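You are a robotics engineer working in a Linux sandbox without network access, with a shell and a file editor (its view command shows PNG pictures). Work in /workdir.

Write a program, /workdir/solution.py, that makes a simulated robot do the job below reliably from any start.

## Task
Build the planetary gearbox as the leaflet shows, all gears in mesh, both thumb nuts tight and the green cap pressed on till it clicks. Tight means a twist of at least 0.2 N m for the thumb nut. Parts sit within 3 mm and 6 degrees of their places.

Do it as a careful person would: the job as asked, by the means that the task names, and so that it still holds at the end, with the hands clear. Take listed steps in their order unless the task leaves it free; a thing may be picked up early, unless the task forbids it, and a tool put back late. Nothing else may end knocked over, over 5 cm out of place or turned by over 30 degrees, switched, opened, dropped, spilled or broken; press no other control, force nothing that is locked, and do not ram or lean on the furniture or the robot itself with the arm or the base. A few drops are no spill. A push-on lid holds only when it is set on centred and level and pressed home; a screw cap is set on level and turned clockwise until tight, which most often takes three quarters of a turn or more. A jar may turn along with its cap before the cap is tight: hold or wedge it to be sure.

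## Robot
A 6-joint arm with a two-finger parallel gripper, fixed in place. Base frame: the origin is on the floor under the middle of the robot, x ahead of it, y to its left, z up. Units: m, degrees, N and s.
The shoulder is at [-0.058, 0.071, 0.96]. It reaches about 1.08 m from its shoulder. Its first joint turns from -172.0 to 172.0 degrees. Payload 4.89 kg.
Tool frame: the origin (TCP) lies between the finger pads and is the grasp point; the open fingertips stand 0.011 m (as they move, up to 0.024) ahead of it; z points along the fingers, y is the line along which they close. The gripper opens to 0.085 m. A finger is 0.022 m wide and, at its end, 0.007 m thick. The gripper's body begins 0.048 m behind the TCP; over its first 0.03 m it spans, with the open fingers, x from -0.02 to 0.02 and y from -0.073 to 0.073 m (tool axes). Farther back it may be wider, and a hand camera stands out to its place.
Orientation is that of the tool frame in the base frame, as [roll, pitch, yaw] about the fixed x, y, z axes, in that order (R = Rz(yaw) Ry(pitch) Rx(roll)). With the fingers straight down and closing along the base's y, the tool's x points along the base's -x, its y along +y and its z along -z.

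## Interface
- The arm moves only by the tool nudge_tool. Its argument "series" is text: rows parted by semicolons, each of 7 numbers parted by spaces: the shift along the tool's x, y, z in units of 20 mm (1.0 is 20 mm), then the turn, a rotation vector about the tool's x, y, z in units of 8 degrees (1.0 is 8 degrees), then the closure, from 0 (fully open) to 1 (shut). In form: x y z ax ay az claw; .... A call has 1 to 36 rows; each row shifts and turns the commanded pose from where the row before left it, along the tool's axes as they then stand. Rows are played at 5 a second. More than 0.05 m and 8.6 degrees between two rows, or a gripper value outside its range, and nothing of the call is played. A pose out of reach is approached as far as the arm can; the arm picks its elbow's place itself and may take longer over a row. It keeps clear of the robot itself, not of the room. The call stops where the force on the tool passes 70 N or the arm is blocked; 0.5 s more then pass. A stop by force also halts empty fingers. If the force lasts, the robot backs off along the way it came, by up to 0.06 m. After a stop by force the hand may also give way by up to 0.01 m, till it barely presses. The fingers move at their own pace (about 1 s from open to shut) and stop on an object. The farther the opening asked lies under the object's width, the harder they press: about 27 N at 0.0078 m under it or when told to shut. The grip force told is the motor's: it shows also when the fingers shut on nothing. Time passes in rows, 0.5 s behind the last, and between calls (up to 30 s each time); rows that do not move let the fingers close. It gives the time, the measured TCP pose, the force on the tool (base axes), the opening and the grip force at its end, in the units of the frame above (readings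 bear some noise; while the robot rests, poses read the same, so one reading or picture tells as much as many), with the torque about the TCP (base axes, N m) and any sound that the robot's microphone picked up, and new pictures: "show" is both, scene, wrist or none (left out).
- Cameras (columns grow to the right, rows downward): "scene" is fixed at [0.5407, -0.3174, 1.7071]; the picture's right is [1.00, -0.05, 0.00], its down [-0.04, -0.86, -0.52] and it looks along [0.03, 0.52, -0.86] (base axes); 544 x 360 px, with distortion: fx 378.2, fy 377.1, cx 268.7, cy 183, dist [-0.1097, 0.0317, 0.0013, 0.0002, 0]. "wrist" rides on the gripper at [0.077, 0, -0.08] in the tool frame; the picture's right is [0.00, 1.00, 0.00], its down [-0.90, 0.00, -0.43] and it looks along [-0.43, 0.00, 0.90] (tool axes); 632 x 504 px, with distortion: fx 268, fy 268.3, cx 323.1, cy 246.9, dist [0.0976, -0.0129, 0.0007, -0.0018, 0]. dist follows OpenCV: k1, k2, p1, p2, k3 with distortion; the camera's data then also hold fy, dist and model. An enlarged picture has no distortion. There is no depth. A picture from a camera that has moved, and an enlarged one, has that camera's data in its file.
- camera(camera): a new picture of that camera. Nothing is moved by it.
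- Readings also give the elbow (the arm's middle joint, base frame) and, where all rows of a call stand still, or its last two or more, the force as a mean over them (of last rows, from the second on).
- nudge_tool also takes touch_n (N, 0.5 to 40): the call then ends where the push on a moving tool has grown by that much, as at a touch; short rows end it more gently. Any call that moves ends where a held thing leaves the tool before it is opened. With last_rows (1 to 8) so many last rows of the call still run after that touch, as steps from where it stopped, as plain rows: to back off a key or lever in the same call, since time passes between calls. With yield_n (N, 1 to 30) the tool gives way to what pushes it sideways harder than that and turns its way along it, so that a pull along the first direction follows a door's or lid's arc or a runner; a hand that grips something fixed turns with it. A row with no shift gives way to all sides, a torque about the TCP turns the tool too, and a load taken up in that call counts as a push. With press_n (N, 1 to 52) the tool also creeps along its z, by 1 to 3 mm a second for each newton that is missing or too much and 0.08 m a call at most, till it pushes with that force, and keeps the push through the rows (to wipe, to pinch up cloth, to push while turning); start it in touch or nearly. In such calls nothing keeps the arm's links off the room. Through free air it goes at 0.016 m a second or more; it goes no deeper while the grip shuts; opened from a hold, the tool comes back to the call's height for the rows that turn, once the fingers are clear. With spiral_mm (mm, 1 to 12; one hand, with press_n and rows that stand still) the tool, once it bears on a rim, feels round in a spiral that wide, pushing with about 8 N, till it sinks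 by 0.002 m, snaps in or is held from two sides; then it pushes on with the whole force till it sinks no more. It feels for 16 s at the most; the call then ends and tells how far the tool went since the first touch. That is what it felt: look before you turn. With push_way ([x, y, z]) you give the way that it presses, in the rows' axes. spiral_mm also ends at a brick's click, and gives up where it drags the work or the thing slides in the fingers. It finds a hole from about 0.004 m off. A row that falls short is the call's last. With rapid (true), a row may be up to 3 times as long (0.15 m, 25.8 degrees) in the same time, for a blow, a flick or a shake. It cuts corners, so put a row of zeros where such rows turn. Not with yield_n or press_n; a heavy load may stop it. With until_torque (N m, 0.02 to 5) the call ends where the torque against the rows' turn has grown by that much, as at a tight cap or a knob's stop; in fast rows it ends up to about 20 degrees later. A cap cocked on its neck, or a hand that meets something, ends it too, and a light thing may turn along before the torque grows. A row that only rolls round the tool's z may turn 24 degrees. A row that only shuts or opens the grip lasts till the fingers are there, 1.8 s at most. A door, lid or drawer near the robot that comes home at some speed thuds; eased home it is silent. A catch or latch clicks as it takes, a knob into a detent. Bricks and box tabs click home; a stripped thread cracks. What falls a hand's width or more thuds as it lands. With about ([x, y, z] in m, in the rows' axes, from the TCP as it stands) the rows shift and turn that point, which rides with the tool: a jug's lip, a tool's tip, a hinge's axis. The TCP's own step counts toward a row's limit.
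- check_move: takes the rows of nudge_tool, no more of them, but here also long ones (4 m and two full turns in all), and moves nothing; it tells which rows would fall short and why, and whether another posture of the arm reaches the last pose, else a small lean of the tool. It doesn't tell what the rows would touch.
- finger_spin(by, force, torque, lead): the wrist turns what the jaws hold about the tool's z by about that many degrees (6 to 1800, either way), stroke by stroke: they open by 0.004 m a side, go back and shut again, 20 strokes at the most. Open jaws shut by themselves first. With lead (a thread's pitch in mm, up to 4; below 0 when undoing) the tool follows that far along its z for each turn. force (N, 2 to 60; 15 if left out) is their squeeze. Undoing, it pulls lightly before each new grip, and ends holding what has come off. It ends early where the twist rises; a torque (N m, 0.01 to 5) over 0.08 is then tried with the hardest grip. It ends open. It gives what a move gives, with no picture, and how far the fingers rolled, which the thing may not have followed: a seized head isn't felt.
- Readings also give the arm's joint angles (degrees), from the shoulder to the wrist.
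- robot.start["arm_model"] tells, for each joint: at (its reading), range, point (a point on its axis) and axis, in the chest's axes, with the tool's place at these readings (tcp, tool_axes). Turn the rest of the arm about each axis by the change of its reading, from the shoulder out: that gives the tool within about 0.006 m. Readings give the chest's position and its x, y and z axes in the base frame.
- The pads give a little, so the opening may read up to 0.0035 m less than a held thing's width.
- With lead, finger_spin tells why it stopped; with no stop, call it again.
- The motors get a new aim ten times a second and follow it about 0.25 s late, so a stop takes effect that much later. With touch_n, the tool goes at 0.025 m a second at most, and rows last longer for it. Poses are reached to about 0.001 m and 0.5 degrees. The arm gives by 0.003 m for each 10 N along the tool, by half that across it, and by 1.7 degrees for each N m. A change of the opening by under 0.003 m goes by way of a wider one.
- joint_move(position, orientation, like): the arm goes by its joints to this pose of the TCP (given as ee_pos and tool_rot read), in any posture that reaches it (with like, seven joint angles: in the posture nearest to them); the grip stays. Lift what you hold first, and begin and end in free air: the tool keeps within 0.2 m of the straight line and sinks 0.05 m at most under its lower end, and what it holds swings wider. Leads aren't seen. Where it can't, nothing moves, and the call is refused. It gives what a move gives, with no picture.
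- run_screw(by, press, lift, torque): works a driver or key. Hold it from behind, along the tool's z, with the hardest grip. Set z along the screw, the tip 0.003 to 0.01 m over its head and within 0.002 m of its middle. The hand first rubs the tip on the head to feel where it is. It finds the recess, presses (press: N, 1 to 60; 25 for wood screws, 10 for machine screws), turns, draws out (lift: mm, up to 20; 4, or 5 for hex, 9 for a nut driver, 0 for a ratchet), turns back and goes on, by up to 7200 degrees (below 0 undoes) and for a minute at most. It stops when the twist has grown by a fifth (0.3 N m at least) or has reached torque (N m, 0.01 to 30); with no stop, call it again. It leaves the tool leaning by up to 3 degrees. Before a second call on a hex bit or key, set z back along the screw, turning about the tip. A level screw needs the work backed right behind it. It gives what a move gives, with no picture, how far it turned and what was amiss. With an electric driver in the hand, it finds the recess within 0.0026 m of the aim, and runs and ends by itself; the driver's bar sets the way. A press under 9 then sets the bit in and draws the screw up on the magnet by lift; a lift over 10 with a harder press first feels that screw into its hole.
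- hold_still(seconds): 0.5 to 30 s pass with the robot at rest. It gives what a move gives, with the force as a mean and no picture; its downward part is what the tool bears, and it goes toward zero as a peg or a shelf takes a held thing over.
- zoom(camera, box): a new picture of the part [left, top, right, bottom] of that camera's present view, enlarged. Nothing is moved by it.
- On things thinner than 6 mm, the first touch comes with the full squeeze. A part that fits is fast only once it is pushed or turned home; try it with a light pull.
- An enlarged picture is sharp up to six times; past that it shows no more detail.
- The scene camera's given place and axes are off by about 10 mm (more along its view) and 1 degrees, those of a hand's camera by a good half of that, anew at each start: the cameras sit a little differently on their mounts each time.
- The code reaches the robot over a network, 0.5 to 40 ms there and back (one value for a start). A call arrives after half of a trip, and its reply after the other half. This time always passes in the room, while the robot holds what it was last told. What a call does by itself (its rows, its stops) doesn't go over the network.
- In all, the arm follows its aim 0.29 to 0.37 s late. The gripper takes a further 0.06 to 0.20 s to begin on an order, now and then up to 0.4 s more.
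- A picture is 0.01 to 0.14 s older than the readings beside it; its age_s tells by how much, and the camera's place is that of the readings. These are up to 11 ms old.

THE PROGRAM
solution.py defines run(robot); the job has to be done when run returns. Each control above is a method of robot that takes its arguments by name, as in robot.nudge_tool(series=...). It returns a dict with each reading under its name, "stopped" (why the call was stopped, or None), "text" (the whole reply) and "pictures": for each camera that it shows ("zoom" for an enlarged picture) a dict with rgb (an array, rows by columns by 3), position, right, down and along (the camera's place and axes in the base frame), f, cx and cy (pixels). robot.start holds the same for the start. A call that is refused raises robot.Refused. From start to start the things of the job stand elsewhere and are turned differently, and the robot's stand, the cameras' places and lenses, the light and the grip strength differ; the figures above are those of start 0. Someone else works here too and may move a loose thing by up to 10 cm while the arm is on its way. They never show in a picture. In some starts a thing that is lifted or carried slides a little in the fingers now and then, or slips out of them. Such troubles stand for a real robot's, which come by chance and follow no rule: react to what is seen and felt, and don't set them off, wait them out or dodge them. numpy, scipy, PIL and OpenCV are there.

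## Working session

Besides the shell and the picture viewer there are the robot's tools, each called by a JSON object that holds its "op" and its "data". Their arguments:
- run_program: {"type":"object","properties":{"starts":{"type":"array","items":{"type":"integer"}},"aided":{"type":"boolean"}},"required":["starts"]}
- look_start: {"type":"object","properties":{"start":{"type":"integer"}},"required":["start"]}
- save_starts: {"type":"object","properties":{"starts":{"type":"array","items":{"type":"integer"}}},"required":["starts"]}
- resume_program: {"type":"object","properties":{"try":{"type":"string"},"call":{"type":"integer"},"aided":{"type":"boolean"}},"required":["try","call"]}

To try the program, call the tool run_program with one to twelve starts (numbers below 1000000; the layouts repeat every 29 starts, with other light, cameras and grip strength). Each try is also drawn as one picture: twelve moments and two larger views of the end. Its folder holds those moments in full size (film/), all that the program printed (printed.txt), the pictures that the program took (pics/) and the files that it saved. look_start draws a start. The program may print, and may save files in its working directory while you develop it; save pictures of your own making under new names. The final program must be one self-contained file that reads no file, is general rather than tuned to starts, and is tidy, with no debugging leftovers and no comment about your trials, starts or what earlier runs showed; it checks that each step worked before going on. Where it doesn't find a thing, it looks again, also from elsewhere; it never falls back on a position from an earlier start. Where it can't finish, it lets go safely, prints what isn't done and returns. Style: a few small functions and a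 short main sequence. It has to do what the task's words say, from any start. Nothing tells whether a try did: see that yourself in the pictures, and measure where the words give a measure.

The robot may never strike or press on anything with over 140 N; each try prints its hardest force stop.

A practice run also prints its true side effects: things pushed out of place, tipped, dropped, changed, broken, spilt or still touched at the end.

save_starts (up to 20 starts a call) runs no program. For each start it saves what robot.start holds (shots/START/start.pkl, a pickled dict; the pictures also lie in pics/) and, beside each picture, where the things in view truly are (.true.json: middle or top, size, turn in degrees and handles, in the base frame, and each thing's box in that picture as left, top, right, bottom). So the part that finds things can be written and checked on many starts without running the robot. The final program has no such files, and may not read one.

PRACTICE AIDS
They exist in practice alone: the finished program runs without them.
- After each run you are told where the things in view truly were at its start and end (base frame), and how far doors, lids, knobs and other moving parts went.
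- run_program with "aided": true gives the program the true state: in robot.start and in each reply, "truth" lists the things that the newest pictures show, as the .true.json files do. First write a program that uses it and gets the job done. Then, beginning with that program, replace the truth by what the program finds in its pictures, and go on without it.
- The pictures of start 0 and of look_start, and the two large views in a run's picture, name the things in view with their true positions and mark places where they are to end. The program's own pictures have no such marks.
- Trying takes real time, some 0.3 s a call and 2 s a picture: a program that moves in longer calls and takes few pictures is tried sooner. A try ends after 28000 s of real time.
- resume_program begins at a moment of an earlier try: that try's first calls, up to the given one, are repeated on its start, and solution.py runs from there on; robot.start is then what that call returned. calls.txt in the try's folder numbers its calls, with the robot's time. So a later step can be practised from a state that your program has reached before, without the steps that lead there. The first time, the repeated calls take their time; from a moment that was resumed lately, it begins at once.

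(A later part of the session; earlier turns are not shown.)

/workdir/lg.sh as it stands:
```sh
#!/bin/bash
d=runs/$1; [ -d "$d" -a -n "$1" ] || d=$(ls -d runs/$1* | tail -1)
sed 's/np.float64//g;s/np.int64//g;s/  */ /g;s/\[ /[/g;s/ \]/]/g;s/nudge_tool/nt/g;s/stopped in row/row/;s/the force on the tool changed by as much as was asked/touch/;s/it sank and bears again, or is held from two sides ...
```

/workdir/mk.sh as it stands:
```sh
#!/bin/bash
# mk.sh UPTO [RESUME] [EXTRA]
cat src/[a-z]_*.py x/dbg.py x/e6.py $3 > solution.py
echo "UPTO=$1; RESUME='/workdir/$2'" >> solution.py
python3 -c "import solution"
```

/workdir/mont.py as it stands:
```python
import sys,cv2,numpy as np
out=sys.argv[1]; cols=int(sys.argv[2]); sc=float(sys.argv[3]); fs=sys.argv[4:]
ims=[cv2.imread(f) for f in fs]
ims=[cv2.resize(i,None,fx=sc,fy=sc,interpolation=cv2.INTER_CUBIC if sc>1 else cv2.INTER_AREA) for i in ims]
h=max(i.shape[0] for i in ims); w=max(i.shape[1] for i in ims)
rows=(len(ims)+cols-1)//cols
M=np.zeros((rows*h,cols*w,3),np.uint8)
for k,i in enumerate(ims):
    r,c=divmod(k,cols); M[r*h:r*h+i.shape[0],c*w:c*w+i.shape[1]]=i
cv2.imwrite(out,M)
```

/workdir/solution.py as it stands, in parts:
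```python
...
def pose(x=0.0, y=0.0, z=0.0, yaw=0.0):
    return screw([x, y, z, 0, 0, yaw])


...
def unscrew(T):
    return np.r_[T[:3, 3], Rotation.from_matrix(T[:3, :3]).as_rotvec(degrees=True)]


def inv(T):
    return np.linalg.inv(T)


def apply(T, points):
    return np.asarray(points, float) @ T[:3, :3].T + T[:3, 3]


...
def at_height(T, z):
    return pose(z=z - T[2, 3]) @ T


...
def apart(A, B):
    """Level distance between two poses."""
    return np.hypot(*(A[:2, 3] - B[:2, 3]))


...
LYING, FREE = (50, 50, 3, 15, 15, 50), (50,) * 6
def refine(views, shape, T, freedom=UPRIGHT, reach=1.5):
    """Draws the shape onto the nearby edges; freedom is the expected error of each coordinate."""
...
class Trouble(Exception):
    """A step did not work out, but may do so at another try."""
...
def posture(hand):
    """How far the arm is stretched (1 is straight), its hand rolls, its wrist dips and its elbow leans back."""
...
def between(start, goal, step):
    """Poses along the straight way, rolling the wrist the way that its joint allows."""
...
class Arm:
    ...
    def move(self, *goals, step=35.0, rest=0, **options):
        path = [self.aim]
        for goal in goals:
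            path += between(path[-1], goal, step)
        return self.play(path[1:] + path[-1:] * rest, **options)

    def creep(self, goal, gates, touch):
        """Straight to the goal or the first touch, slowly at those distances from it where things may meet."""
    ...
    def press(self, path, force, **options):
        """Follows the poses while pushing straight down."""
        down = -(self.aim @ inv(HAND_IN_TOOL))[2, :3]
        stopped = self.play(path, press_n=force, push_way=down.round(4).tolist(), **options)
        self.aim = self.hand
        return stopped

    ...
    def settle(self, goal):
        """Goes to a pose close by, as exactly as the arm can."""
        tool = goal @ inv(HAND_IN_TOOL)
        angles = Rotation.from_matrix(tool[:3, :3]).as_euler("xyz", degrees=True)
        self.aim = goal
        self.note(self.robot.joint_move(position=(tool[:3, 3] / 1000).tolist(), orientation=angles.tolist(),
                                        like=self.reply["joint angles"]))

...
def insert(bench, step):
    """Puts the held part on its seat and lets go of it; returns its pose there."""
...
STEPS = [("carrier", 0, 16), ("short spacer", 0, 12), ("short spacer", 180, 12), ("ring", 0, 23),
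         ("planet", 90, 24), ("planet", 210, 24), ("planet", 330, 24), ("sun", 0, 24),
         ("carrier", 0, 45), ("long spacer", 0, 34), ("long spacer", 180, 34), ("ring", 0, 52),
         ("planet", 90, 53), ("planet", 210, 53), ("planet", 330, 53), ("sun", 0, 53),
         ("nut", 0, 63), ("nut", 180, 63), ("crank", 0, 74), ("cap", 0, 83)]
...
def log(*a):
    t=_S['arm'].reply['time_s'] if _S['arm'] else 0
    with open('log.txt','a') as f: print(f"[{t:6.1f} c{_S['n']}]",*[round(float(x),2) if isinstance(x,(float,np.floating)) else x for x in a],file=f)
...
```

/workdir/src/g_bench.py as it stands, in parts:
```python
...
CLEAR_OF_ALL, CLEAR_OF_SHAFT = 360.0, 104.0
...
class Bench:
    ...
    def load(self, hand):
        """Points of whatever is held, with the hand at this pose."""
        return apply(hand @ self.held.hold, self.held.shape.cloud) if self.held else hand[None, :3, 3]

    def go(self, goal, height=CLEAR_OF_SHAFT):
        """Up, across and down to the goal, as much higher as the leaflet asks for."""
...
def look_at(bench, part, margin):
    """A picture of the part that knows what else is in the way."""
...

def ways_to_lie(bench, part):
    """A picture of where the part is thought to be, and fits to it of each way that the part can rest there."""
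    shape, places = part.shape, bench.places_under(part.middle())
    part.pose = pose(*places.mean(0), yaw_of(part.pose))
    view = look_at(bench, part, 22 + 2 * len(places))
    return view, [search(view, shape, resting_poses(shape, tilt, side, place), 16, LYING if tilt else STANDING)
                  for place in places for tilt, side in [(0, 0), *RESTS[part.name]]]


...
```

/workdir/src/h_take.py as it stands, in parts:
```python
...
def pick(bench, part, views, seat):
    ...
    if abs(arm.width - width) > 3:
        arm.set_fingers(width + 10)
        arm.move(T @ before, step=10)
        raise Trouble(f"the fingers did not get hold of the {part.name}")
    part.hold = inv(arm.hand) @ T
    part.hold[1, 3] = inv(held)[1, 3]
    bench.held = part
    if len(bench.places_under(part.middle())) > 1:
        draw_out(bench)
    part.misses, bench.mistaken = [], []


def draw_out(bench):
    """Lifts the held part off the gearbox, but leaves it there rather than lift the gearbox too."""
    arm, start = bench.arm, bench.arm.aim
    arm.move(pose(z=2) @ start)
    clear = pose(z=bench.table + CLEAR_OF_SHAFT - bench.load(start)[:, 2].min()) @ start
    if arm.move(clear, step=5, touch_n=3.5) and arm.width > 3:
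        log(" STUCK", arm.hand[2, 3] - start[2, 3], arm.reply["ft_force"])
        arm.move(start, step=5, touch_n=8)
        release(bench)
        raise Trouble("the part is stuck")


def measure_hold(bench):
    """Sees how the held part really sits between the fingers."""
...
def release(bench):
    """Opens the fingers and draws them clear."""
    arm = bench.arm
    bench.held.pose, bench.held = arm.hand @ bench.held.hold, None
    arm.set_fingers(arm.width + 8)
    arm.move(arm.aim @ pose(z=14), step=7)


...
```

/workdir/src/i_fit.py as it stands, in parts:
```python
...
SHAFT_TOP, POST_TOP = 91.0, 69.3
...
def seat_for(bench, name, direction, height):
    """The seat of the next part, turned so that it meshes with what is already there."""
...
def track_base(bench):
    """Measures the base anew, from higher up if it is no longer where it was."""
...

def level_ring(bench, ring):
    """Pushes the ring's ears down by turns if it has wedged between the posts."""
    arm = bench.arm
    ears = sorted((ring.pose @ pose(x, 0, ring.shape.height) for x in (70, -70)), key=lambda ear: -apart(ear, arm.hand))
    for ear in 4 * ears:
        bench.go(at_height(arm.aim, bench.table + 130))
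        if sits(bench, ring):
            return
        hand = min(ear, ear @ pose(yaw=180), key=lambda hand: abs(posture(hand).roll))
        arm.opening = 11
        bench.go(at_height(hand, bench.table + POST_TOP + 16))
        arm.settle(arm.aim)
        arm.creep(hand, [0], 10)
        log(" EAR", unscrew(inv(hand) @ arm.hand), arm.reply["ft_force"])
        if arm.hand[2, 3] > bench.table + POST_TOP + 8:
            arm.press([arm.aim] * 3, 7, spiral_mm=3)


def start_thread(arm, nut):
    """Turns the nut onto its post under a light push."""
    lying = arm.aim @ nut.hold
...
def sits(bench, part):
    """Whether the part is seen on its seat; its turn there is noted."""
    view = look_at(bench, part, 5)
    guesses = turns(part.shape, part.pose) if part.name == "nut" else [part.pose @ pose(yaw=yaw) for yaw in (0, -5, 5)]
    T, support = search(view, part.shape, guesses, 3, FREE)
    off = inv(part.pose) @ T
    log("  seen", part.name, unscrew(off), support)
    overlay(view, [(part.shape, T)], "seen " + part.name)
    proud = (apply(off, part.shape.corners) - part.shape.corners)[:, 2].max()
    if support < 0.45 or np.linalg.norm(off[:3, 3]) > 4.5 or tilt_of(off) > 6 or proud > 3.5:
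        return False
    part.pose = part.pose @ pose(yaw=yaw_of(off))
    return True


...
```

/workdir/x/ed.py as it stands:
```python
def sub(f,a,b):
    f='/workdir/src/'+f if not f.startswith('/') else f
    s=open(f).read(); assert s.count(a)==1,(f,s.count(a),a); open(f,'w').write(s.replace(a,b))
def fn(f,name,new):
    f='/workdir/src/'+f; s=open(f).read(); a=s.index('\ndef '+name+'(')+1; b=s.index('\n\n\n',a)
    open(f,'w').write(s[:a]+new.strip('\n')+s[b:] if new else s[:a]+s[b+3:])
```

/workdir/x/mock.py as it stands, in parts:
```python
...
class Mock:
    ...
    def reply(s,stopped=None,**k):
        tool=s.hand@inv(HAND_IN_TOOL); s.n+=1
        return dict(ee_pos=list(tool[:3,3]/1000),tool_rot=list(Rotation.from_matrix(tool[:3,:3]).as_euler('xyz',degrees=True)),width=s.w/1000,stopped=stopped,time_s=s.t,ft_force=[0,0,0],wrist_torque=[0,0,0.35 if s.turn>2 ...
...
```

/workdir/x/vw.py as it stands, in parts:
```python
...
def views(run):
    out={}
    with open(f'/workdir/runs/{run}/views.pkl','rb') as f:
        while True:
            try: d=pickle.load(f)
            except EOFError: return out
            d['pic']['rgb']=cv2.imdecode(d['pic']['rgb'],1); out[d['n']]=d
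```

```bash
cd /workdir && ./lg.sh 024 | cut -c1-170 | sed -n '/yaw error 1.2/,$p' | grep -v '^\[.*base there' | head -150; cat x/ed.py
```

```text
[298.9 c143] ######## yaw error 1.2
[302.4 c145] examine ring [624.05 212.66 792.45] 0:0.81/124 0:0.81/121 0:0.61/56 0:0.35/-39
[311.0 c147] twice 0:0.80/262 0:0.80/262 0:0.80/262 7:0.35/-82 6:0.28/-98 2:0.24/-171 [624.11 212.15 763.46]
[311.0 c147] grips 14 [27. 22. 53. 70. 62. 29. 79. 42. 60. 50. 61. 41. 78. 69.]
[317.9 c149] second look [0. -0.08 -0.16 -0.35 0.2 -0.05] 0.84 grip [70. 0. 1.5 0. 0. 180.] tilt 0.28 z 23.35
[322.5 c152] gripped 19.9 23.8 [0.1, -0.2, 0.6] err [0.26 -0.06 0.3 -0.1 -0.2 0.03]
[323.3 c154] ! nt row 12: touch None [0.4, 0.3, -1.6]
[326.2 c154] STUCK 49.4 [0.4, 0.3, -1.6]
[331.3 c157] TROUBLE the part is stuck
[336.2 c159] examine ring [623.86 212.72 792.45] 0:0.80/121 0:0.80/121 0:0.65/67 0:0.35/-38
[345.2 c161] twice 0:0.81/275 0:0.81/275 0:0.81/275 7:0.36/-72 8:0.29/-82 4:0.23/-182 [623.93 212.58 763.29]
[345.2 c161] grips 7 [20. 43. 68. 62. 76. 43. 75.]
[350.2 c163] second look [0.02 -0.13 -0.19 -0.37 -0.2 0.08] 0.79 grip [-70. 0. 1.5 0. 0. -0.] tilt 0.41 z 23.15
[354.8 c166] gripped 19.6 23.7 [0.1, -0.5, -0.2] err [0.25 0.15 0.4 -0.2 -0. 0.11]
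[361.2 c170] hold [0.22 -0.05 0.15] [-0.66 0.08 0.21] 0.88 19.6
[364.6 c173] entry err [-0.12 0.19 0.49 0.04 0.08 0.27] [-0.5, 0.1, 0.6] roll -48.34
[365.4 c175] ! nt row 3: sank None [0.6, -0.4, 0.1]
[369.1 c175] pressed [-0.15 0.05 29.9 -0.34 -0.92 1.38] [0.6, -0.4, 0.1] [0.01, 0.01, -0.03] 19.6
[373.2 c179] seen ring [-1.89 -3.5 1.39 3.21 4.66 -4.91] 0.22
[377.1 c182] ! nt row 4: touch None [-0.8, -0.6, 1.1]
[378.5 c182] EAR [0.13 0.03 46.85 0. 0.2 -0.2] [-0.8, -0.6, 1.1]
[378.5 c183] ! nt row 3: sank None [-0.7, -0.3, 0.8]
[387.4 c185] seen ring [-0.25 -0.03 0.19 0.15 0.02 -1.6] 0.84
[389.4 c187] base [-0.5 -0.07 0. 0. 0. -0.05] 0.71
[389.4 c188] seen ring [0.33 0.07 0.14 0.16 -0.01 0.05] 0.85
[389.4 c189] seen carrier [0.3 0.01 -0.56 -0.01 0.02 0.02] 0.83
[389.4 c189] ######## yaw error -1.8
[393.0 c191] examine ring [624.45 212.36 792.45] 0:0.81/121 0:0.81/121 0:0.79/115 0:0.30/-56
[402.4 c193] twice 0:0.81/271 0:0.81/270 0:0.81/271 3:0.27/-143 1:0.25/-155 2:0.12/-274 [624.01 212.36 763.43]
[402.4 c193] grips 13 [22. 21. 46. 69. 60. 29. 78. 43. 59. 48. 63. 40. 76.]
[410.0 c195] second look [-0.03 -0.01 -0.1 -0.07 0.17 -0.02] 0.78 grip [70. 0. 1.5 0. 0. 180.] tilt 0.11 z 23.38
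[414.6 c198] gripped 20.0 23.5 [-0.6, -0.2, -0.6] err [0.12 0.09 -0.23 -0.1 -0.1 0.01]
[415.5 c200] ! nt row 12: touch None [2.0, -2.5, -0.7]
[418.4 c200] STUCK 49.07 [2.0, -2.5, -0.7]
[418.4 c201] ! nt row 4: touch None [0.8, -1.0, -1.2]
[422.0 c203] TROUBLE the part is stuck
[426.6 c205] examine ring [624.1 212.47 792.45] 0:0.82/124 0:0.42/-11 0:0.41/-14 0:0.35/-40
[435.8 c207] twice 0:0.83/286 4:0.46/11 0:0.83/286 8:0.34/-90 8:0.29/-77 2:0.22/-184 [624.2 212.67 763.22]
[435.8 c207] grips 6 [19. 42. 69. 60. 77. 42.]
[441.1 c209] second look [0.02 0.01 0.03 0.01 -0.15 0.03] 0.81 grip [-70. 0. 1.5 0. 0. -0.] tilt 0.16 z 23.31
[445.7 c212] gripped 19.7 24.3 [0.2, -0.5, 0.6] err [0.11 0.51 0.34 -0. 0.1 0.09]
[452.0 c216] hold [0.09 -0.44 0.05] [0.01 -0.02 -0.24] 0.9 19.7
[455.4 c219] entry err [0.27 0.46 -0.14 0. -0. -0.2] [0.5, 0.2, 0.2] roll -47.87
[456.3 c221] ! nt row 3: sank None [0.6, 0.0, 1.2]
[472.6 c221] pressed [0.56 -0.27 -0.44 0.3 -0. -0.9] [0.6, 0.0, 1.2] [-0.04, -0.03, -0.01] 19.7
[476.9 c225] seen ring [1.67 -3.33 2.66 -0.32 0.08 -1.8] 0.38
[484.5 c228] EAR [0.27 0.05 0.25 -0. -0.1 -0.18] [-0.6, -0.6, 0.7]
[486.3 c230] seen ring [0.48 -6.52 0.75 0.52 -0.21 -4.74] 0.82
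[493.5 c233] EAR [0.07 0.39 0.25 -0. -0.1 -0.18] [-0.3, -0.4, -0.3]
[495.4 c235] seen ring [0.11 -4.38 6.26 -1.57 -7.69 -2.49] 0.54
[502.5 c238] EAR [-0.4 -0.22 -0.15 -0.1 0. -0.18] [0.3, 0.6, 2.3]
[504.4 c240] seen ring [0.41 -6.6 0.17 0.46 -0.1 -4.75] 0.84
[511.6 c243] EAR [0.64 0.12 0.35 -0. -0.1 -0.18] [0.1, -0.5, -0.4]
[513.5 c245] seen ring [0.57 -4.23 5.4 -2.62 -6.13 -2.26] 0.5
[520.6 c248] EAR [-0.22 -0.17 0.15 -0. -0.1 -0.18] [-1.0, -0.6, 1.2]
[522.4 c250] seen ring [0.56 -0.05 -2.68 1.72 2.86 0.55] 0.34
[529.6 c253] EAR [0.14 0.32 0.25 -0. -0.1 -0.18] [-1.0, -0.4, -0.5]
[531.5 c255] seen ring [0.6 -3.89 4.57 -0.34 -4.89 -2.04] 0.41
[538.7 c258] EAR [0.28 -0.27 -0.15 -0.1 -0.1 -0.18] [0.0, -0.3, 0.6]
[540.5 c260] seen ring [-0.97 0.1 -5.6 0.34 4.06 0.88] 0.37
[547.8 c263] EAR [0.22 0.25 0.05 -0. -0.1 -0.18] [-0.4, 0.1, 0.7]
[549.6 c265] base [0.35 -0.24 0. 0. 0. -0.05] 0.73
[549.6 c266] seen ring [-0.11 -6.64 0.3 -0.05 -0.28 -4.63] 0.84
[552.8 c268] base [-0.16 0.39 0. 0. 0. 0.13] 0.73
[552.8 c269] seen ring [-0.03 -6.82 0.51 0.35 -0.13 -4.72] 0.86
[552.8 c269] TROUBLE the ring is not on its seat
[555.1 c271] examine ring [624.21 212.38 792.45] 0:0.87/151 0:0.86/149 0:0.37/-31 0:0.32/-49
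[565.3 c273] twice 1:0.82/293 1:0.82/293 3:0.47/19 4:0.27/-147 8:0.27/-102 2:0.25/-171 [629.04 217.11 763.26]
[565.3 c273] grips 30 [50. 63. 70. 63. 71. 44. 78. 70. 84. 47. 79. 71. 80. 81.]
[571.9 c275] second look [-0.01 -0.11 -0.06 -0.36 0. 0.04] 0.75 grip [-66. 0. 1.5 0. 0. -0.] tilt 0.19 z 23.25
[576.5 c278] gripped 20.2 23.8 [0.0, 0.3, 0.3] err [-0.25 0.03 0.3 0.2 0.1 -0.13]
[582.8 c282] hold [-0.42 -0.03 -4.51] [0.23 3.56 -0.11] 0.9 20.2
[586.6 c285] entry err [0.19 0.02 0.08 -0.09 -0.04 -0.25] [-0.2, 0.4, -1.0] roll -47.21
[587.5 c287] ! nt row 3: sank None [0.4, -0.6, 0.1]
[594.6 c287] pressed [1.79 -0.47 29.14 0.31 -0.14 -1.84] [0.4, -0.6, 0.1] [-0.02, 0.02, -0.02] 20.2
[599.0 c291] seen ring [0.71 2.15 -1.22 -2.82 0.06 -5.18] 0.18
[602.7 c294] ! nt row 4: touch None [0.1, -0.6, -0.5]
[604.0 c294] EAR [0.12 -1.11 46.95 -0.1 0. -0.05] [0.1, -0.6, -0.5]
[623.0 c297] seen ring [-3.53 -3.47 -12.53 0.61 5.89 4.62] 0.15
[626.5 c300] ! nt row 8: touch None [0.6, 0.1, 0.0]
[628.6 c300] EAR [0.44 -0.55 30.45 -0. 0.1 0.15] [0.6, 0.1, 0.0]
[630.5 c302] seen ring [-0.26 2.28 -0.41 -10.77 -0.99 -3.43] 0.22
[634.0 c305] ! nt row 4: touch None [1.1, 0.1, 0.1]
[635.3 c305] EAR [-0.48 -0.8 46.95 -0.3 -0.3 -0.25] [1.1, 0.1, 0.1]
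[654.2 c308] seen ring [-3.84 -3.53 -13.09 1.15 4.63 4.35] 0.13
[657.8 c311] ! nt row 8: touch None [-0.1, 0.0, 0.0]
[659.9 c311] EAR [-0.4 -0.77 30.45 -0.1 0.1 0.05] [-0.1, 0.0, 0.0]
[661.8 c313] seen ring [0.8 2.31 -2.53 -7.79 2.18 -3.97] 0.22
[665.3 c316] ! nt row 4: touch None [-0.5, -0.3, 1.0]
[666.7 c316] EAR [-0.71 -0.62 46.85 -0.2 -0.1 0.05] [-0.5, -0.3, 1.0]
[685.5 c319] seen ring [-4.7 -3.56 -14.75 -0.38 5.87 4.54] 0.13
[689.1 c322] ! nt row 8: touch None [0.1, 1.0, 0.3]
[691.2 c322] EAR [0.07 -0.5 30.55 -0. -0.2 -0.15] [0.1, 1.0, 0.3]
[693.1 c324] seen ring [-0.07 1.54 -2.75 1.82 0.82 -5.76] 0.21
[696.6 c327] ! nt row 4: touch None [0.8, 0.0, 1.3]
[697.9 c327] EAR [-0.21 -0.8 46.85 0. 0.1 -0.15] [0.8, 0.0, 1.3]
[716.8 c330] seen ring [-1.26 -3.53 -7.74 -0.71 3.55 4.92] 0.14
[720.4 c333] ! nt row 8: touch None [0.4, -0.4, 0.0]
[722.5 c333] EAR [-0.21 -0.61 30.55 0.1 -0.2 0.06] [0.4, -0.4, 0.0]
[724.4 c335] base [0.01 -0.49 0. 0. 0. -0.07] 0.58
[724.4 c336] seen ring [0.03 2.01 -1.5 -12.77 1.16 -3.79] 0.22
[727.6 c338] base [-0.05 0.29 0. 0. 0. 0.2] 0.6
[727.6 c339] seen ring [-1.97 -0.31 0.5 7.93 7.74 3.32] 0.2
[727.6 c339] TROUBLE the ring is not on its seat
[729.8 c341] examine ring [624.38 212.49 792.45] 0:0.49/15 0:0.47/7 0:0.33/-49 0:0.31/-52
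[738.7 c343] twice 7:0.82/311 7:0.82/311 1:0.33/-103 5:0.28/-141 7:0.24/-158 6:0.18/-124 [626.78 215.01 801.08]
[738.7 c343] grips 2 [78. 17.]
[745.5 c345] second look [-0.02 -0.02 -0.07 -0.05 0.16 -0.04] 0.79 grip [70. 0. 1.5 0. 0. 180.] tilt 7.16 z 61.06
[750.1 c348] gripped 19.8 23.7 [0.4, 0.3, 0.1] err [0.61 0.2 0.03 -0.1 -0.24 0.21]
[751.0 c350] ! nt row 3: touch None [0.4, 0.3, -1.6]
[752.1 c350] STUCK 4.14 [0.4, 0.3, -1.6]
[755.6 c353] TROUBLE the part is stuck
[760.3 c355] examine ring [627.52 214.82 792.45] 0:0.46/5 0:0.36/-34 0:0.32/-50 0:0.32/-55
[769.5 c357] twice 7:0.80/287 7:0.80/287 5:0.29/-129 2:0.31/-123 5:0.22/-184 1:0.17/-219 [627.07 215.19 801.17]
[769.5 c357] grips 240 [72. 79. 81. 84. 83. 87. 84. 95. 95. 91. 92. 91. 93. 130.]
[782.8 c359] second look [-0.03 0. 0.02 0.02 0.17 -0.05] 0.82 grip [70. 0. 1.5 -0. -0. -160.] tilt 6.74 z 61.23
[787.5 c362] gripped 20.7 24.0 [-1.3, 0.0, -0.3] err [-0.18 -0.26 -0.05 0.08 0.22 -0.28]
[788.3 c364] ! nt row 4: touch None [-2.1, -0.9, -3.1]
[789.6 c364] STUCK 6.97 [-2.1, -0.9, -3.1]
[793.5 c367] TROUBLE the part is stuck
[798.6 c369] examine ring [627.08 215.25 792.45] 0:0.47/9 0:0.46/3 0:0.33/-49 0:0.30/-57
[808.3 c371] twice 7:0.81/293 7:0.81/293 3:0.29/-133 4:0.24/-159 5:0.22/-183 4:0.21/-177 [627.62 215.76 801.74]
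[808.3 c371] grips 317 [65. 67. 74. 75. 79. 82. 80. 79. 90. 86. 94. 87. 91. 87.]
[821.8 c373] second look [-0.02 -0.07 -0.01 -0.26 0.05 0.01] 0.81 grip [-70. 0. 1.5 0. 0. -0.] tilt 6.56 z 61.78
[826.6 c376] gripped 20.0 24.1 [-1.4, 0.5, -0.2] err [0.06 -0.41 -0.16 -0.22 -0.04 0.28]
[831.8 c380] hold [-0.2 -0.16 -0.86] [-0.55 0.68 0.27] 0.89 20.0
[835.2 c383] entry err [0.09 0.3 0.09 -0.03 -0.08 -0.1] [-0.5, -1.1, -0.3] roll -47.84
[836.1 c385] ! nt row 3: sank None [0.5, 1.1, 0.4]
[852.7 c385] pressed [0.45 0.2 27.09 -0.45 0.02 -1.7] [0.5, 1.1, 0.4] [0.03, 0.03, 0.08] 20.0
[857.0 c389] seen ring [1.08 0.57 -3.99 -7.69 4.2 -4.34] 0.22
[860.9 c392] ! nt row 4: touch None [-0.1, 0.2, 1.3]
[862.3 c392] EAR [0.34 -0.65 47.35 -0.3 -0. 0.12] [-0.1, 0.2, 1.3]
[881.2 c395] seen ring [-3.6 -3.38 -10.34 0.17 5.2 4.13] 0.15
[884.8 c398] ! nt row 8: touch None [0.9, -1.0, -0.2]
[886.9 c398] EAR [-0.21 -0.88 30.45 -0.2 0.1 0.12] [0.9, -1.0, -0.2]
[888.8 c400] seen ring [0.5 1.73 -1.45 7.22 -1.49 -6.48] 0.21
[892.3 c403] ! nt row 4: touch None [0.5, 0.1, 0.9]
[893.6 c403] EAR [-0.56 -0.61 47.05 0.2 -0.2 0.12] [0.5, 0.1, 0.9]
[912.5 c406] seen ring [-4.45 4.18 -10.65 2.69 6.36 -1.12] 0.13
[916.2 c409] ! nt row 8: touch None [0.0, 0.0, 0.0]
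[918.4 c409] EAR [-0.54 -0.62 30.75 0.1 0.2 0.02] [0.0, 0.0, 0.0]
[920.3 c411] seen ring [0.27 0.42 -1.89 9.99 -0.22 -8.26] 0.22
[923.8 c414] ! nt row 4: touch None [0.4, -0.4, 1.1]
[925.2 c414] EAR [-0.18 -0.93 46.85 -0.6 -0.1 0.02] [0.4, -0.4, 1.1]
[944.1 c417] seen ring [-4.89 -3.44 -15.31 -0.26 6.26 4.39] 0.17
[947.7 c420] ! nt row 8: touch None [0.1, 0.5, -0.8]
[949.8 c420] EAR [-0.47 -0.73 30.65 -0. 0.2 0.22] [0.1, 0.5, -0.8]
[951.7 c422] seen ring [1.2 1.6 -1.51 6.8 0.98 -6.96] 0.22
[955.2 c425] ! nt row 4: touch None [0.3, -0.8, 0.9]
[956.6 c425] EAR [0.04 -0.06 46.75 0.1 0. 0.22] [0.3, -0.8, 0.9]
def sub(f,a,b):
    f='/workdir/src/'+f if not f.startswith('/') else f
    s=open(f).read(); assert s.count(a)==1,(f,s.count(a),a); open(f,'w').write(s.replace(a,b))
def fn(f,name,new):
    f='/workdir/src/'+f; s=open(f).read(); a=s.index('\ndef '+name+'(')+1; b=s.index('\n\n\n',a)
    open(f,'w').write(s[:a]+new.strip('\n')+s[b:] if new else s[:a]+s[b+3:])
```

```bash
cd /workdir && ./lg.sh 021_start0 | cut -c1-170 | sed -n '/=== step 3/,$p' | head -60; ./lg.sh 021_start14 | cut -c1-170 | sed -n '/=== step 18/,$p' | head -40; python3 x/stats.py 021 | head -30
```

```text
[206.9 c105] === step 3 ('ring', 0, 23) real 455.27 cpu 42.6
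[209.6 c107] examine ring [816.47 163.13 742.34] 0:0.82/153
[209.6 c107] grips 9 [17. 26. 26. 49. 35. 32. 35. 33. 59.]
[213.6 c109] second look [-0.01 -0.04 0.07 0. 0. 0.01] 0.74 grip [-70. 0. 1.5 0. 0. -0.] tilt 0.0 z 4.13
[218.2 c112] gripped 20.2 26.6 [0.4, -1.1, 0.3] err [0.27 0.08 -0.27 -0.1 -0.2 0.12]
[221.5 c114] hold [-0.23 -0.12 0.15] [-0.02 -0.42 -0.01] 0.84 20.2
[221.5 c115] base there 0.79
[224.9 c117] entry err [0.43 0.37 0.38 0.1 0.1 0.14] [0.1, -0.1, -0.9] roll -47.45
[245.2 c118] pressed [0.12 0.15 3.89 -0.5 0.2 0.14] [1.3, -0.6, 5.7] [0.02, -0.04, 0.16] 20.2
[245.2 c119] ! nt row 3: sank None [-0.3, -0.5, 0.7]
[250.2 c119] pressed [0.11 0.17 2.49 0.4 0.3 -1.66] [-0.3, -0.5, 0.7] [-0.03, -0.02, -0.07] 20.2
[250.2 c120] ! nt row 3: sank None [-0.3, 0.3, 0.4]
[264.3 c120] pressed [0.24 0.31 -2.01 0.4 -0. -0.96] [-0.3, 0.3, 0.4] [0.05, 0.04, -0.01] 20.2
[268.6 c124] base [-0.35 -0.02 0. 0. 0. 0.04] 0.73
[268.6 c125] seen ring [0.51 0.2 7.95 -0.06 -5.45 0.99] 0.84
[271.8 c127] base [0.06 0.35 0. 0. 0. 0.09] 0.64
[271.8 c128] seen ring [0.64 0.05 7.89 -0.1 -4.73 0.85] 0.73
[271.8 c128] TROUBLE the ring is not on its seat
[273.9 c130] examine ring [613.15 272.76 742.34] 0:0.24/-55 0:0.23/-71 0:0.43/-6 0:0.22/-54 0:0.13/-65 0:0.11/-55 0:0.13/-44
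[281.4 c132] twice 4:0.23/-115 4:0.14/-213 5:0.74/220 2:0.24/-115 7:0.16/-145 2:0.08/-125 2:0.09/-108 [612.71 273.2 771.28]
[281.4 c132] grips 3 [61. 78. 11.]
[288.4 c134] second look [0.01 -0.06 -0.12 -0.16 0.12 -0.04] 0.8 grip [70. 0. 1.5 0. 0. 180.] tilt 4.92 z 30.83
[293.1 c137] gripped 19.9 26.3 [-0.4, -0.3, 0.2] err [0.14 0.03 0.65 -0.17 -0.11 0.02]
[295.2 c139] hold [-7.35 -0.22 -48.83] [-1.49 -40.78 0.9] 0.24 19.9
[295.2 c139] TROUBLE the ring does not sit well between the fingers
[295.2 c140] ! nt row 21: the held thing left the tool None [-0.8, -0.2, 2.3]
[300.5 c140] TROUBLE row 21: the held thing left the tool; the commanded pose is now the measured one
[300.5 c140] LOST ring [824.95 42.96 853.17]
[305.4 c142] examine ring [502.28 476.48 742.34] 0:0.85/164
[305.4 c142] grips 12 [20. 28. 27. 35. 60. 65. 32. 38. 34. 39. 37. 49.]
[310.7 c144] second look [0.05 -0.08 -0.23 0. 0. 0.02] 0.8 grip [-70. 0. 1.5 0. 0. -0.] tilt 0.0 z 4.12
[315.6 c147] gripped 20.0 26.7 [0.5, -0.5, 0.0] err [0.53 -0.67 0.34 -0.3 -0. 0.23]
[318.9 c149] hold [-0.5 0.13 -4.55] [0.19 3.64 0.23] 0.89 20.0
[318.9 c150] base there 0.01
[318.9 c151] base [-5.78 1.32 0. 0. 0. -1.39] 0.01
[327.5 c155] BASE AGAIN [530.59 145.52 740.34 0. 0. 80.56] 0.05
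[327.5 c155] TROUBLE the base is not to be seen
[332.0 c157] ! nt row 11: touch None [0.8, 0.2, 0.6]
[334.7 c157] set down [393.35 482.07 742.81 -4.37 -1.68 -137.84] short 3.54 tilt 0.49
[342.8 c161] examine ring [824.92 42.97 742.34] 0:0.21/-100
[346.3 c164] patch ring [835.02 44.24 743.8] 0.0 0.27
[346.3 c165] patch ring [774.59 33.93 742.58] 0.0 0.13
[346.3 c166] patch ring [797.24 86.5 742.37] 0.0 0.21
[346.3 c167] patch ring [766.2 34.85 742.99] 0.0 0.12
[346.3 c168] patch ring [755.71 -100.59 743.58] 0.0 0.07
[346.3 c168] known ring 0.85[343 435 744]
[358.7 c170] examine ring [342.73 434.88 742.34] 0:0.78/131
[358.7 c170] grips 37 [33. 42. 49. 73. 40. 52. 41. 55. 78. 46. 57. 33. 39. 54.]
[362.0 c172] second look [0.03 -0.04 0.23 0. 0. 0.02] 0.81 grip [0. 48.5 1.5 0. 0. 180.] tilt 0.0 z 4.35
[366.6 c175] gripped 12.6 27.1 [-0.8, -0.1, 0.0] err [-0.72 -0.1 0.21 0.2 -0. -0.09]
[366.6 c175] TROUBLE the ring has to be taken hold of anew
[372.8 c177] ! nt row 3: touch None [1.4, 2.8, 2.3]
[373.9 c177] set down [851.54 86.67 742.41 0. 0. 173.] short 35.79 tilt 0.2
[379.6 c181] examine ring [845.23 41.29 742.34] 0:0.19/-104
[383.1 c184] patch ring [995.78 11.31 742.24] 0.0 0.09
[383.1 c185] patch ring [799.87 84.39 742.9] 0.0 0.18
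[383.1 c186] patch ring [778.18 21.39 742.33] 0.0 0.13
[383.1 c187] patch ring [740.08 -104.87 742.6] 0.0 0.1
[383.1 c187] known ring
[392.1 c190] patch ring [846.4 381.14 744.19] 0.0 0.19
[836.6 c442] === step 18 ('crank', 0, 74) real 2340.63 cpu 94.17
[840.6 c444] examine crank [961.13 1.18 742.17] 0:0.78/131 86:0.18/-103 85:0.16/-113 129:0.29/-68 126:0.22/-98 178:0.76/122
[840.6 c444] grips 5 [43. 75. 59. 89. 40.]
[844.7 c446] second look [0.19 0.15 -0.66 0. 0. 0.08] 0.66 grip [37.5 0. 12. 0. 0. -45.] tilt 0.0 z 4.24
[849.7 c449] gripped 11.5 41.1 [0.0, -0.2, 0.6] err [0.53 -0.24 0.38 0.1 0.2 -0.11]
[853.8 c451] hold [-2.24 0.67 -12.99] [-4.77 -5.4 -2.17] 0.73 11.5
[853.8 c452] base there 0.56
[856.9 c454] entry err [0.19 -0.29 0.21 -0.07 0.21 -0.03] [0.4, 0.1, -0.1] roll 6.3
[859.4 c455] lowered [0.19 0.07 0.12 -0.07 0.31 -0.03] [0.6, 0.2, 0.1] 11.5
[863.2 c459] base [-0.26 -0.25 0. 0. 0. 0.16] 0.81
[863.2 c460] seen crank [3.72 -2.44 4.46 6.42 -1.2 -6.94] 0.34
[866.1 c462] base [0.19 -0.04 0. 0. 0. -0.06] 0.71
[866.1 c463] seen crank [2.29 -2.66 4.81 2.07 1. -5.54] 0.52
[866.1 c463] TROUBLE the crank is not on its seat
[868.7 c465] examine crank [732.24 -288.68 742.17] 0:0.72/8 94:0.11/-17 83:0.21/-18 129:0.45/0 133:0.38/-5 163:0.44/-0 0:0.56/8 92:0.66/4 88:0.57/11 122:0.19/-45 141:0.28
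[900.8 c467] twice 3:0.27/6 123:0.18/-33 82:0.21/-27 137:0.53/4 137:0.20/-37 152:0.32/-8 4:0.28/5 94:0.23/-35 83:0.18/-50 124:0.16/-66 137:0.35/-23 164:0.14/-69 7:0.21/-1
[924.5 c470] patch crank [731.86 -286.75 816.37] 174.87 0.5
[924.5 c470] known crank
[962.3 c473] patch crank [732.08 -285.28 818.59] 148.72 0.26
[1020.3 c482] patch crank [765.44 -330.93 742.17] 0.0 0.0
[1069.7 c489] patch crank [726.53 -283.92 826.15] 124.61 0.25
[1069.7 c489] known crank
[1137.4 c500] patch crank [731.64 -288.29 814.67] 0.0 0.27
[1187.9 c507] patch crank [729.12 -285.2 807.91] 0.0 0.35
[1187.9 c508] patch crank [693.68 -293.75 815.56] 125.41 0.26
[1187.9 c508] known crank
[1254.1 c511] patch crank [727.41 -285.97 829.2] 158.51 0.35
[1329.7 c525] known crank
[1329.7 c525] FAILED Traceback (most recent call last):
 File "solution.py", line 1448, in run
 if k<UPTO: fit(bench,STEPS[k])
 ~~~^^^^^^^^^^^^^^^^
 File "solution.py", line 1359, in fit
 part, views = locate(bench, name)
 ~~~~~~^^^^^^^^^^^^^
 File "solution.py", line 974, in locate
 raise Hopeless(f"no {name} is to be found")
<run_path>.Hopeless: no crank is to be found

[1337.4 c527] times {'nt': [236, 1543, 1054], 'zoom': [185, 425, 0], 'joint_move': [43, 64, 39], 'nt+touch_n': [53, 344, 157], 'nt+press_n+spiral_mm': [6, 165, 50], 'nt+p
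carrier16        exam 0.66/0.71  2nd 0.67/0.72  hold 0.65/0.70  there 0.54/0.64  base 0.70/0.77  seen 0.74/0.77
short spacer12   exam 0.80/0.95  2nd 0.02/0.94  hold 0.81/0.92  there 0.27/0.67  base 0.58/0.73  seen 0.77/0.95
ring23           exam 0.55/0.80  2nd 0.04/0.76  hold 0.24/0.88  there 0.01/0.73  base 0.01/0.74  seen 0.73/0.84  carr 0.72/0.74
planet24         exam 0.73/0.82  2nd 0.75/0.84  hold 0.79/0.83  there 0.49/0.62  base 0.64/0.72  seen 0.80/0.84  carr 0.47/0.69
sun24            exam 0.74/0.80  2nd 0.82/0.85  hold 0.82/0.85  there 0.56/0.63  base 0.66/0.70  carr 0.76/0.79
carrier45        exam 0.61/0.71  2nd 0.61/0.70  hold 0.67/0.71  there 0.48/0.60  base 0.67/0.71  seen 0.73/0.76
long spacer34    exam 0.83/0.90  2nd 0.80/0.87  hold 0.92/0.94  there 0.36/0.49  base 0.59/0.72  seen 0.74/0.83
ring52           exam 0.77/0.83  2nd 0.57/0.74  hold 0.85/0.91  there 0.55/0.72  base 0.76/0.78  seen 0.71/0.78  carr 0.71/0.74
planet53         exam 0.73/0.81  2nd 0.69/0.81  hold 0.77/0.84  there 0.33/0.63  base 0.65/0.76  seen 0.81/0.85  carr 0.56/0.69
sun53            exam 0.74/0.76  2nd 0.81/0.86  hold 0.81/0.84  there 0.49/0.67  base 0.68/0.74  carr 0.80/0.83
nut63            exam 0.58/0.78  2nd 0.63/0.74  hold 0.72/0.77  there 0.28/0.58  base 0.66/0.77  carr 0.71/0.78
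crank74          exam 0.65/0.78  2nd 0.56/0.70  hold 0.63/0.68  there 0.39/0.68  base 0.68/0.73  seen 0.34/0.71
cap83            exam 0.80/0.88  2nd 0.81/0.87  hold 0.85/0.88  there 0.60/0.71  base 0.77/0.85  carr 0.90/0.93
start0 c98 short spacer12 pressed [-0.2 0.32 50.51 0.2 0.1 -0.16] [-0.7, -0.2, -0.7] [-0.01, -0.01, -0.01] 17.3
start0 c118 ring23 pressed [ 0.12 0.15 3.89 -0.5 0.2 0.14] [1.3, -0.6, 5.7] [0.02, -0.04, 0.16] 20.2
start0 c119 ring23 pressed [ 0.11 0.17 2.49 0.4 0.3 -1.66] [-0.3, -0.5, 0.7] [-0.03, -0.02, -0.07] 20.2
start0 c120 ring23 pressed [ 0.24 0.31 -2.01 0.4 -0. -0.96] [-0.3, 0.3, 0.4] [0.05, 0.04, -0.01] 20.2
start0 c125 ring23 seen ring [ 0.51 0.2 7.95 -0.06 -5.45 0.99] 0.84
start0 c128 ring23 seen ring [ 0.64 0.05 7.89 -0.1 -4.73 0.85] 0.73
start0 c128 ring23 TROUBLE the ring is not on its seat
start0 c139 ring23 hold [ -7.35 -0.22 -48.83] [ -1.49 -40.78 0.9 ] 0.24 19.9
start0 c139 ring23 TROUBLE the ring does not sit well between the fingers
start0 c140 ring23 ! nudge_tool stopped in row 21: the held thing left the tool None [-0.8, -0.2, 2.3]
start0 c140 ring23 TROUBLE stopped in row 21: the held thing left the tool; the commanded pose is now the measured one
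start0 c140 ring23 LOST ring [824.95 42.96 853.17]
start0 c149 ring23 hold [-0.5 0.13 -4.55] [0.19 3.64 0.23] 0.89 20.0
start0 c151 ring23 base [-5.78 1.32 0. 0. 0. -1.39] 0.01
start0 c155 ring23 BASE AGAIN [530.59 145.52 740.34 0. 0. 80.56] 0.05
start0 c155 ring23 TROUBLE the base is not to be seen
start0 c175 ring23 TROUBLE the ring has to be taken hold of anewException ignored on flushing sys.stdout:
BrokenPipeError: [Errno 32] Broken pipe
```

```bash
cd /workdir && cat > /tmp/e.py <<'EOF'
exec(open('/workdir/x/ed.py').read())
fn('h_take.py','draw_out','''
def draw_out(bench):
    """Lifts the held part off the gearbox, but leaves it there if the gearbox comes up with it."""
    arm, base, start = bench.arm, bench.base, bench.arm.aim
    for hand in between(start, pose(z=bench.table + CLEAR_OF_SHAFT - bench.load(start)[:, 2].min()) @ start, 12):
        stopped = arm.move(hand, step=6, touch_n=12)
        T, support = refine([look_at(bench, base, 8)], base.shape, base.pose, FREE, 6)
        log(" drawing", arm.hand[2, 3] - start[2, 3], rise(base, T), support, arm.reply["ft_force"])
        if arm.width > 3 and (stopped or support < 0.3 or rise(base, T) > 3):
            arm.move(start, step=5, touch_n=8)
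            release(bench)
            raise Trouble("the part is stuck")
''')
sub('g_bench.py','''def ways_to_lie(''','''def rise(part, T):
    """How much higher than thought the part stands at this pose, where that is most."""
    return (apply(T, part.shape.corners) - apply(part.pose, part.shape.corners))[:, 2].max()


def ways_to_lie(''')
sub('i_fit.py','''    proud = (apply(off, part.shape.corners) - part.shape.corners)[:, 2].max()
''','')
sub('i_fit.py','or proud > 3.5','or rise(part, T) > 3.5')
fn('i_fit.py','level_ring','''
def level_ring(bench, ring):
    """Pushes the ring's ears down by turns if it has wedged between the posts or caught on one."""
    arm = bench.arm
    ears = sorted((ring.pose @ pose(x, 0, ring.shape.height) for x in (70, -70)), key=lambda ear: -apart(ear, arm.hand))
    for ear in 3 * ears:
        bench.go(at_height(arm.aim, bench.table + 130))
        if sits(bench, ring):
            return
        hand = min(ear, ear @ pose(yaw=180), key=lambda hand: abs(posture(hand).roll))
        arm.opening = 11
        bench.go(at_height(hand, bench.table + POST_TOP + 16))
        arm.settle(arm.aim)
        arm.creep(hand, [0], 10)
        log(" EAR", unscrew(inv(hand) @ arm.hand), arm.reply["ft_force"])
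        if arm.hand[2, 3] > bench.table + POST_TOP + 8:
            arm.press([arm.aim] * 3, 7, spiral_mm=4)
        if arm.hand[2, 3] > bench.table + POST_TOP + 8:
            return
''')
EOF
python3 /tmp/e.py
cat > x/x7.py <<'EOF'
def prepare(bench,k):
    a=bench.arm; a.aim=a.hand; a.opening=a.width
    k=STEP
    part=min((p for p in bench.loose if p.name==STEPS[k][0]),key=lambda p:apart(p.pose,bench.base.pose))
    track_base(bench)
    part.pose=seat_for(bench,*STEPS[k]).pose
    return k
EOF
./mk.sh 20 'runs/021_start14/state18.pkl' x/x7.py; echo "STEP=18" >> solution.py; grep -n "^463\|^ *463" runs/021_start14/calls.txt | head -3; sed -n 460,466p runs/021_start14/calls.txt | cut -c1-150
```

```text
463:463 866.4 s zoom
460 863.5 s zoom
461 866.1 s nudge_tool
462 866.1 s zoom
463 866.4 s zoom
464 868.7 s nudge_tool
465 868.7 s zoom
466 900.8 s nudge_tool
```

```bash
cd /workdir && cat > /tmp/e.py <<'EOF'
exec(open('/workdir/x/ed.py').read())
sub('i_fit.py','''    arm = bench.arm
    ears = sorted((ring.pose @ pose(x, 0, ring.shape.height) for x in (70, -70)), key=lambda ear: -apart(ear, arm.hand))
    for ear in 3 * ears:''','''    arm, top = bench.arm, at_height(bench.base.pose, ring.pose[2, 3] + ring.shape.height)
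    for ear in 3 * sorted([top @ pose(70), top @ pose(-70)], key=lambda ear: -apart(ear, arm.hand)):''')
EOF
python3 /tmp/e.py; ./mk.sh 20 'runs/021_start14/state18.pkl' x/x7.py; echo "STEP=18" >> solution.py
```

```text
(no output)
```

{"op": "resume_program", "data": {"try": "021_start14", "call": 461}}

```text
start 14: the program ran to its end; ended at 1318 s after 66 calls; force stops 0; side effects: none; picture: runs/025_start14/film.png
truly, at the start (base frame, m): gearbox base middle [0.733, -0.289, 0.785], turned -146.0 degrees; planet carrier middle [1.033, -0.075, 0.758], turned -97.0 degrees; short spacer middle [0.564, -0.194, 0.745], turned 162.0 degrees; short spacer middle [0.773, -0.033, 0.749], turned 138.0 degrees; ring gear middle [0.902, -0.149, 0.749], turned -135.0 degrees; planet gear middle [0.865, 0.018, 0.754], turned -134.0 degrees; planet gear middle [0.682, -0.174, 0.75], turned 96.0 degrees; planet gear middle [0.733, -0.062, 0.754], turned -45.0 degrees; sun gear middle [0.708, 0.046, 0.754], turned -47.0 degrees; planet carrier middle [0.43, -0.338, 0.758], turned -14.0 degrees; long spacer middle [0.346, -0.381, 0.753], turned -133.0 degrees; long spacer middle [0.44, -0.465, 0.753], turned 131.0 degrees; ring gear middle [0.586, -0.468, 0.749], turned -135.0 degrees; planet gear middle [0.534, -0.146, 0.75], turned 130.0 degrees; planet gear middle [0.357, -0.463, 0.754], turned -25.0 degrees; planet gear middle [0.524, -0.395, 0.754], turned -180.0 degrees
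truly, at the end (base frame, m): gearbox base middle [0.732, -0.288, 0.785], turned -146.0 degrees; planet carrier middle [0.738, -0.292, 0.798], turned -122.0 degrees; short spacer middle [0.79, -0.249, 0.757], turned -115.0 degrees; ring gear middle [0.732, -0.289, 0.768], turned -146.0 degrees; planet gear middle [0.733, -0.259, 0.802], turned 180.0 degrees; planet gear middle [0.716, -0.264, 0.773], turned 81.0 degrees; sun gear middle [0.732, -0.289, 0.777], turned -61.0 degrees; planet carrier middle [0.74, -0.288, 0.769], turned -88.0 degrees; long spacer middle [0.79, -0.249, 0.783], turned 158.0 degrees; ring gear middle [0.732, -0.289, 0.797], turned -146.0 degrees; planet gear middle [0.758, -0.304, 0.802], turned 118.0 degrees; planet gear middle [0.705, -0.303, 0.802], turned 29.0 degrees; planet gear middle [0.762, -0.287, 0.773], turned -128.0 degrees; sun gear middle [0.732, -0.288, 0.806], turned -47.0 degrees; hand crank middle [0.722, -0.285, 0.832], turned -172.0 degrees; thumb nut middle [0.79, -0.249, 0.81], turned 173.0 degrees
FAILED Hopeless('no crank is to be found')
```

```bash
cd /workdir; ./lg.sh 025 | cut -c1-200 | head -40; ls runs/025_start14/*.jpg; python3 mont.py v/m.png 2 1 $(ls runs/025_start14/o*.jpg | head -2) runs/021_start14/o0460* runs/021_start14/o0463*
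```

```text
[866.1 c443] base [-0.14 -0.37 0. 0. 0. 0.1] 0.69
[867.2 c444] === step 18 ('crank', 0, 74) real 1894.64 cpu 1.93
[868.8 c446] examine crank [732.22 -288.78 801.67] 166:0.50/17 0:0.47/6 0:0.46/4 0:0.45/-1
[900.9 c448] twice 174:0.41/-34 3:0.34/-98 7:0.39/-52 7:0.41/-38 1:0.33/-100 166:0.42/-25 [728.31 -285.76 826.49]
[908.0 c451] patch crank [734.08 -293.9 810.23] 0.0 0.25
[908.0 c451] known crank
[946.6 c454] patch crank [736.42 -282.15 799.25] 0.0 0.35
[1004.3 c463] patch crank [730. -291.4 819.61] 124.83 0.3
[1053.0 c470] patch crank [728.16 -286. 819.75] 125.45 0.3
[1053.0 c470] known crank
[1117.6 c481] patch crank [730.36 -287.63 822.13] 158.81 0.37
[1167.5 c488] patch crank [728.69 -284.14 809.08] 0.0 0.45
[1167.5 c489] patch crank [694.16 -293.39 819.12] 125.66 0.26
[1167.5 c489] known crank
[1236.4 c492] patch crank [731.48 -287.6 821.8] 165.05 0.47
[1311.2 c506] known crank
[1311.2 c506] FAILED Traceback (most recent call last):
 File "solution.py", line 1507, in run
 if k<UPTO: fit(bench,STEPS[k])
 ~~~^^^^^^^^^^^^^^^^
 File "solution.py", line 1417, in fit
 part, views = locate(bench, name)
 ~~~~~~^^^^^^^^^^^^^
 File "solution.py", line 988, in locate
 raise Hopeless(f"no {name} is to be found")
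<run_path>.Hopeless: no crank is to be found

[1318.4 c508] times {'zoom': [36, 75, 0], 'nt': [30, 231, 452]} cpu 559.27
runs/025_start14/o0448_loc_crank.jpg
```

View /workdir/v/m.png

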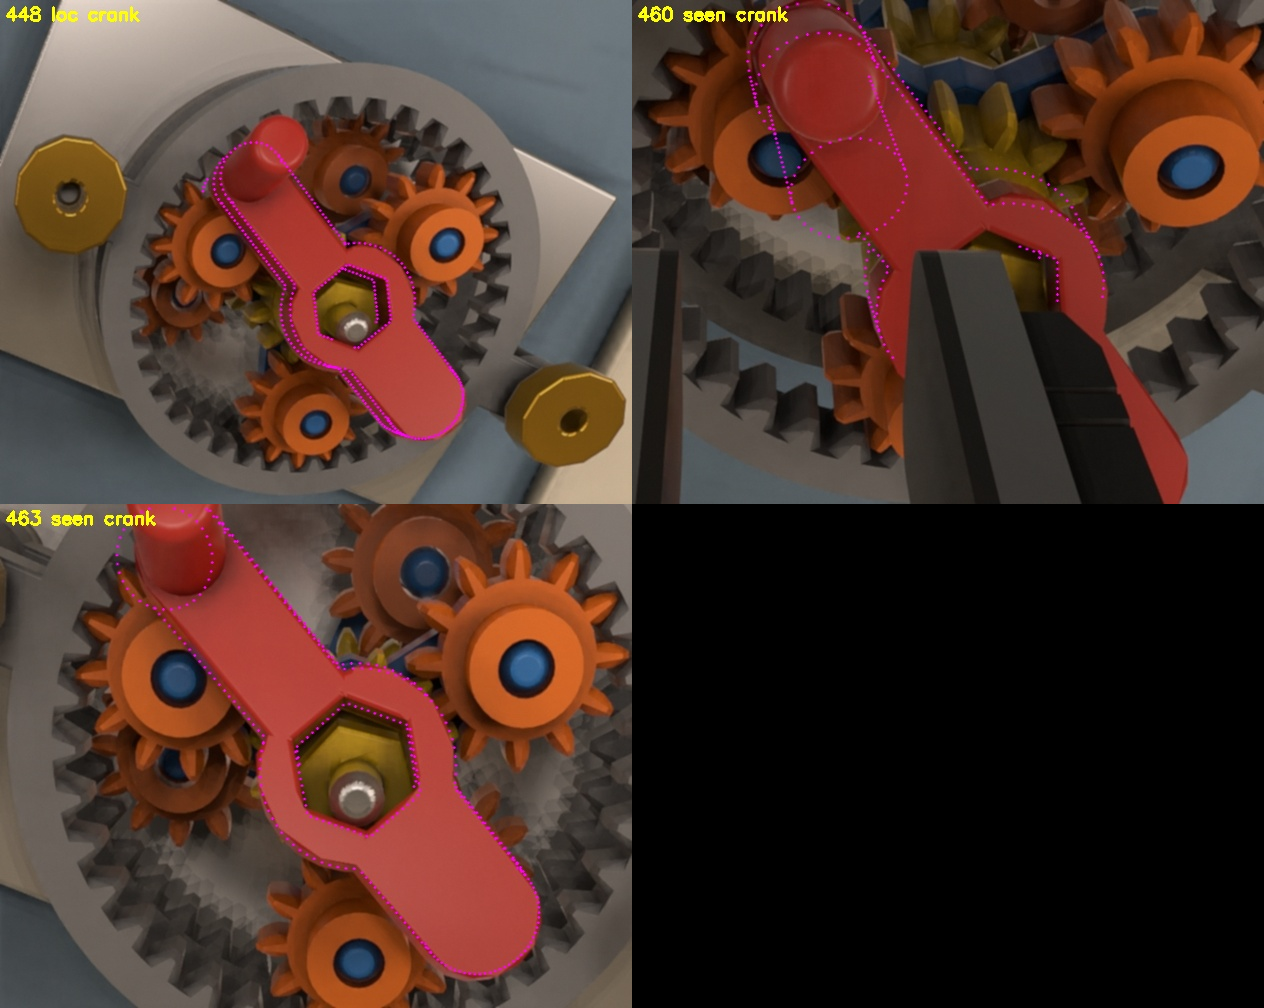

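```bash
cd /workdir && cat x/vw.py; cat > x/t4.py <<'EOF'
import sys,pickle,time; sys.path.insert(0,'/workdir'); sys.path.insert(0,'/workdir/x')
from solution import *
import solution as S
from vw import views
V=views('025_start14')
print(type(V), list(V)[:6])
EOF
python3 x/t4.py
```

```text
import glob,pickle,sys,time,json
for f in sorted(glob.glob('/workdir/src/[a-z]_*.py')): exec(open(f).read())
np.set_printoptions(precision=2,suppress=True,linewidth=200)
def views(run):
    out={}
    with open(f'/workdir/runs/{run}/views.pkl','rb') as f:
        while True:
            try: d=pickle.load(f)
            except EOFError: return out
            d['pic']['rgb']=cv2.imdecode(d['pic']['rgb'],1); out[d['n']]=d
<class 'dict'> [443, 446, 448, 450, 451, 453]
```

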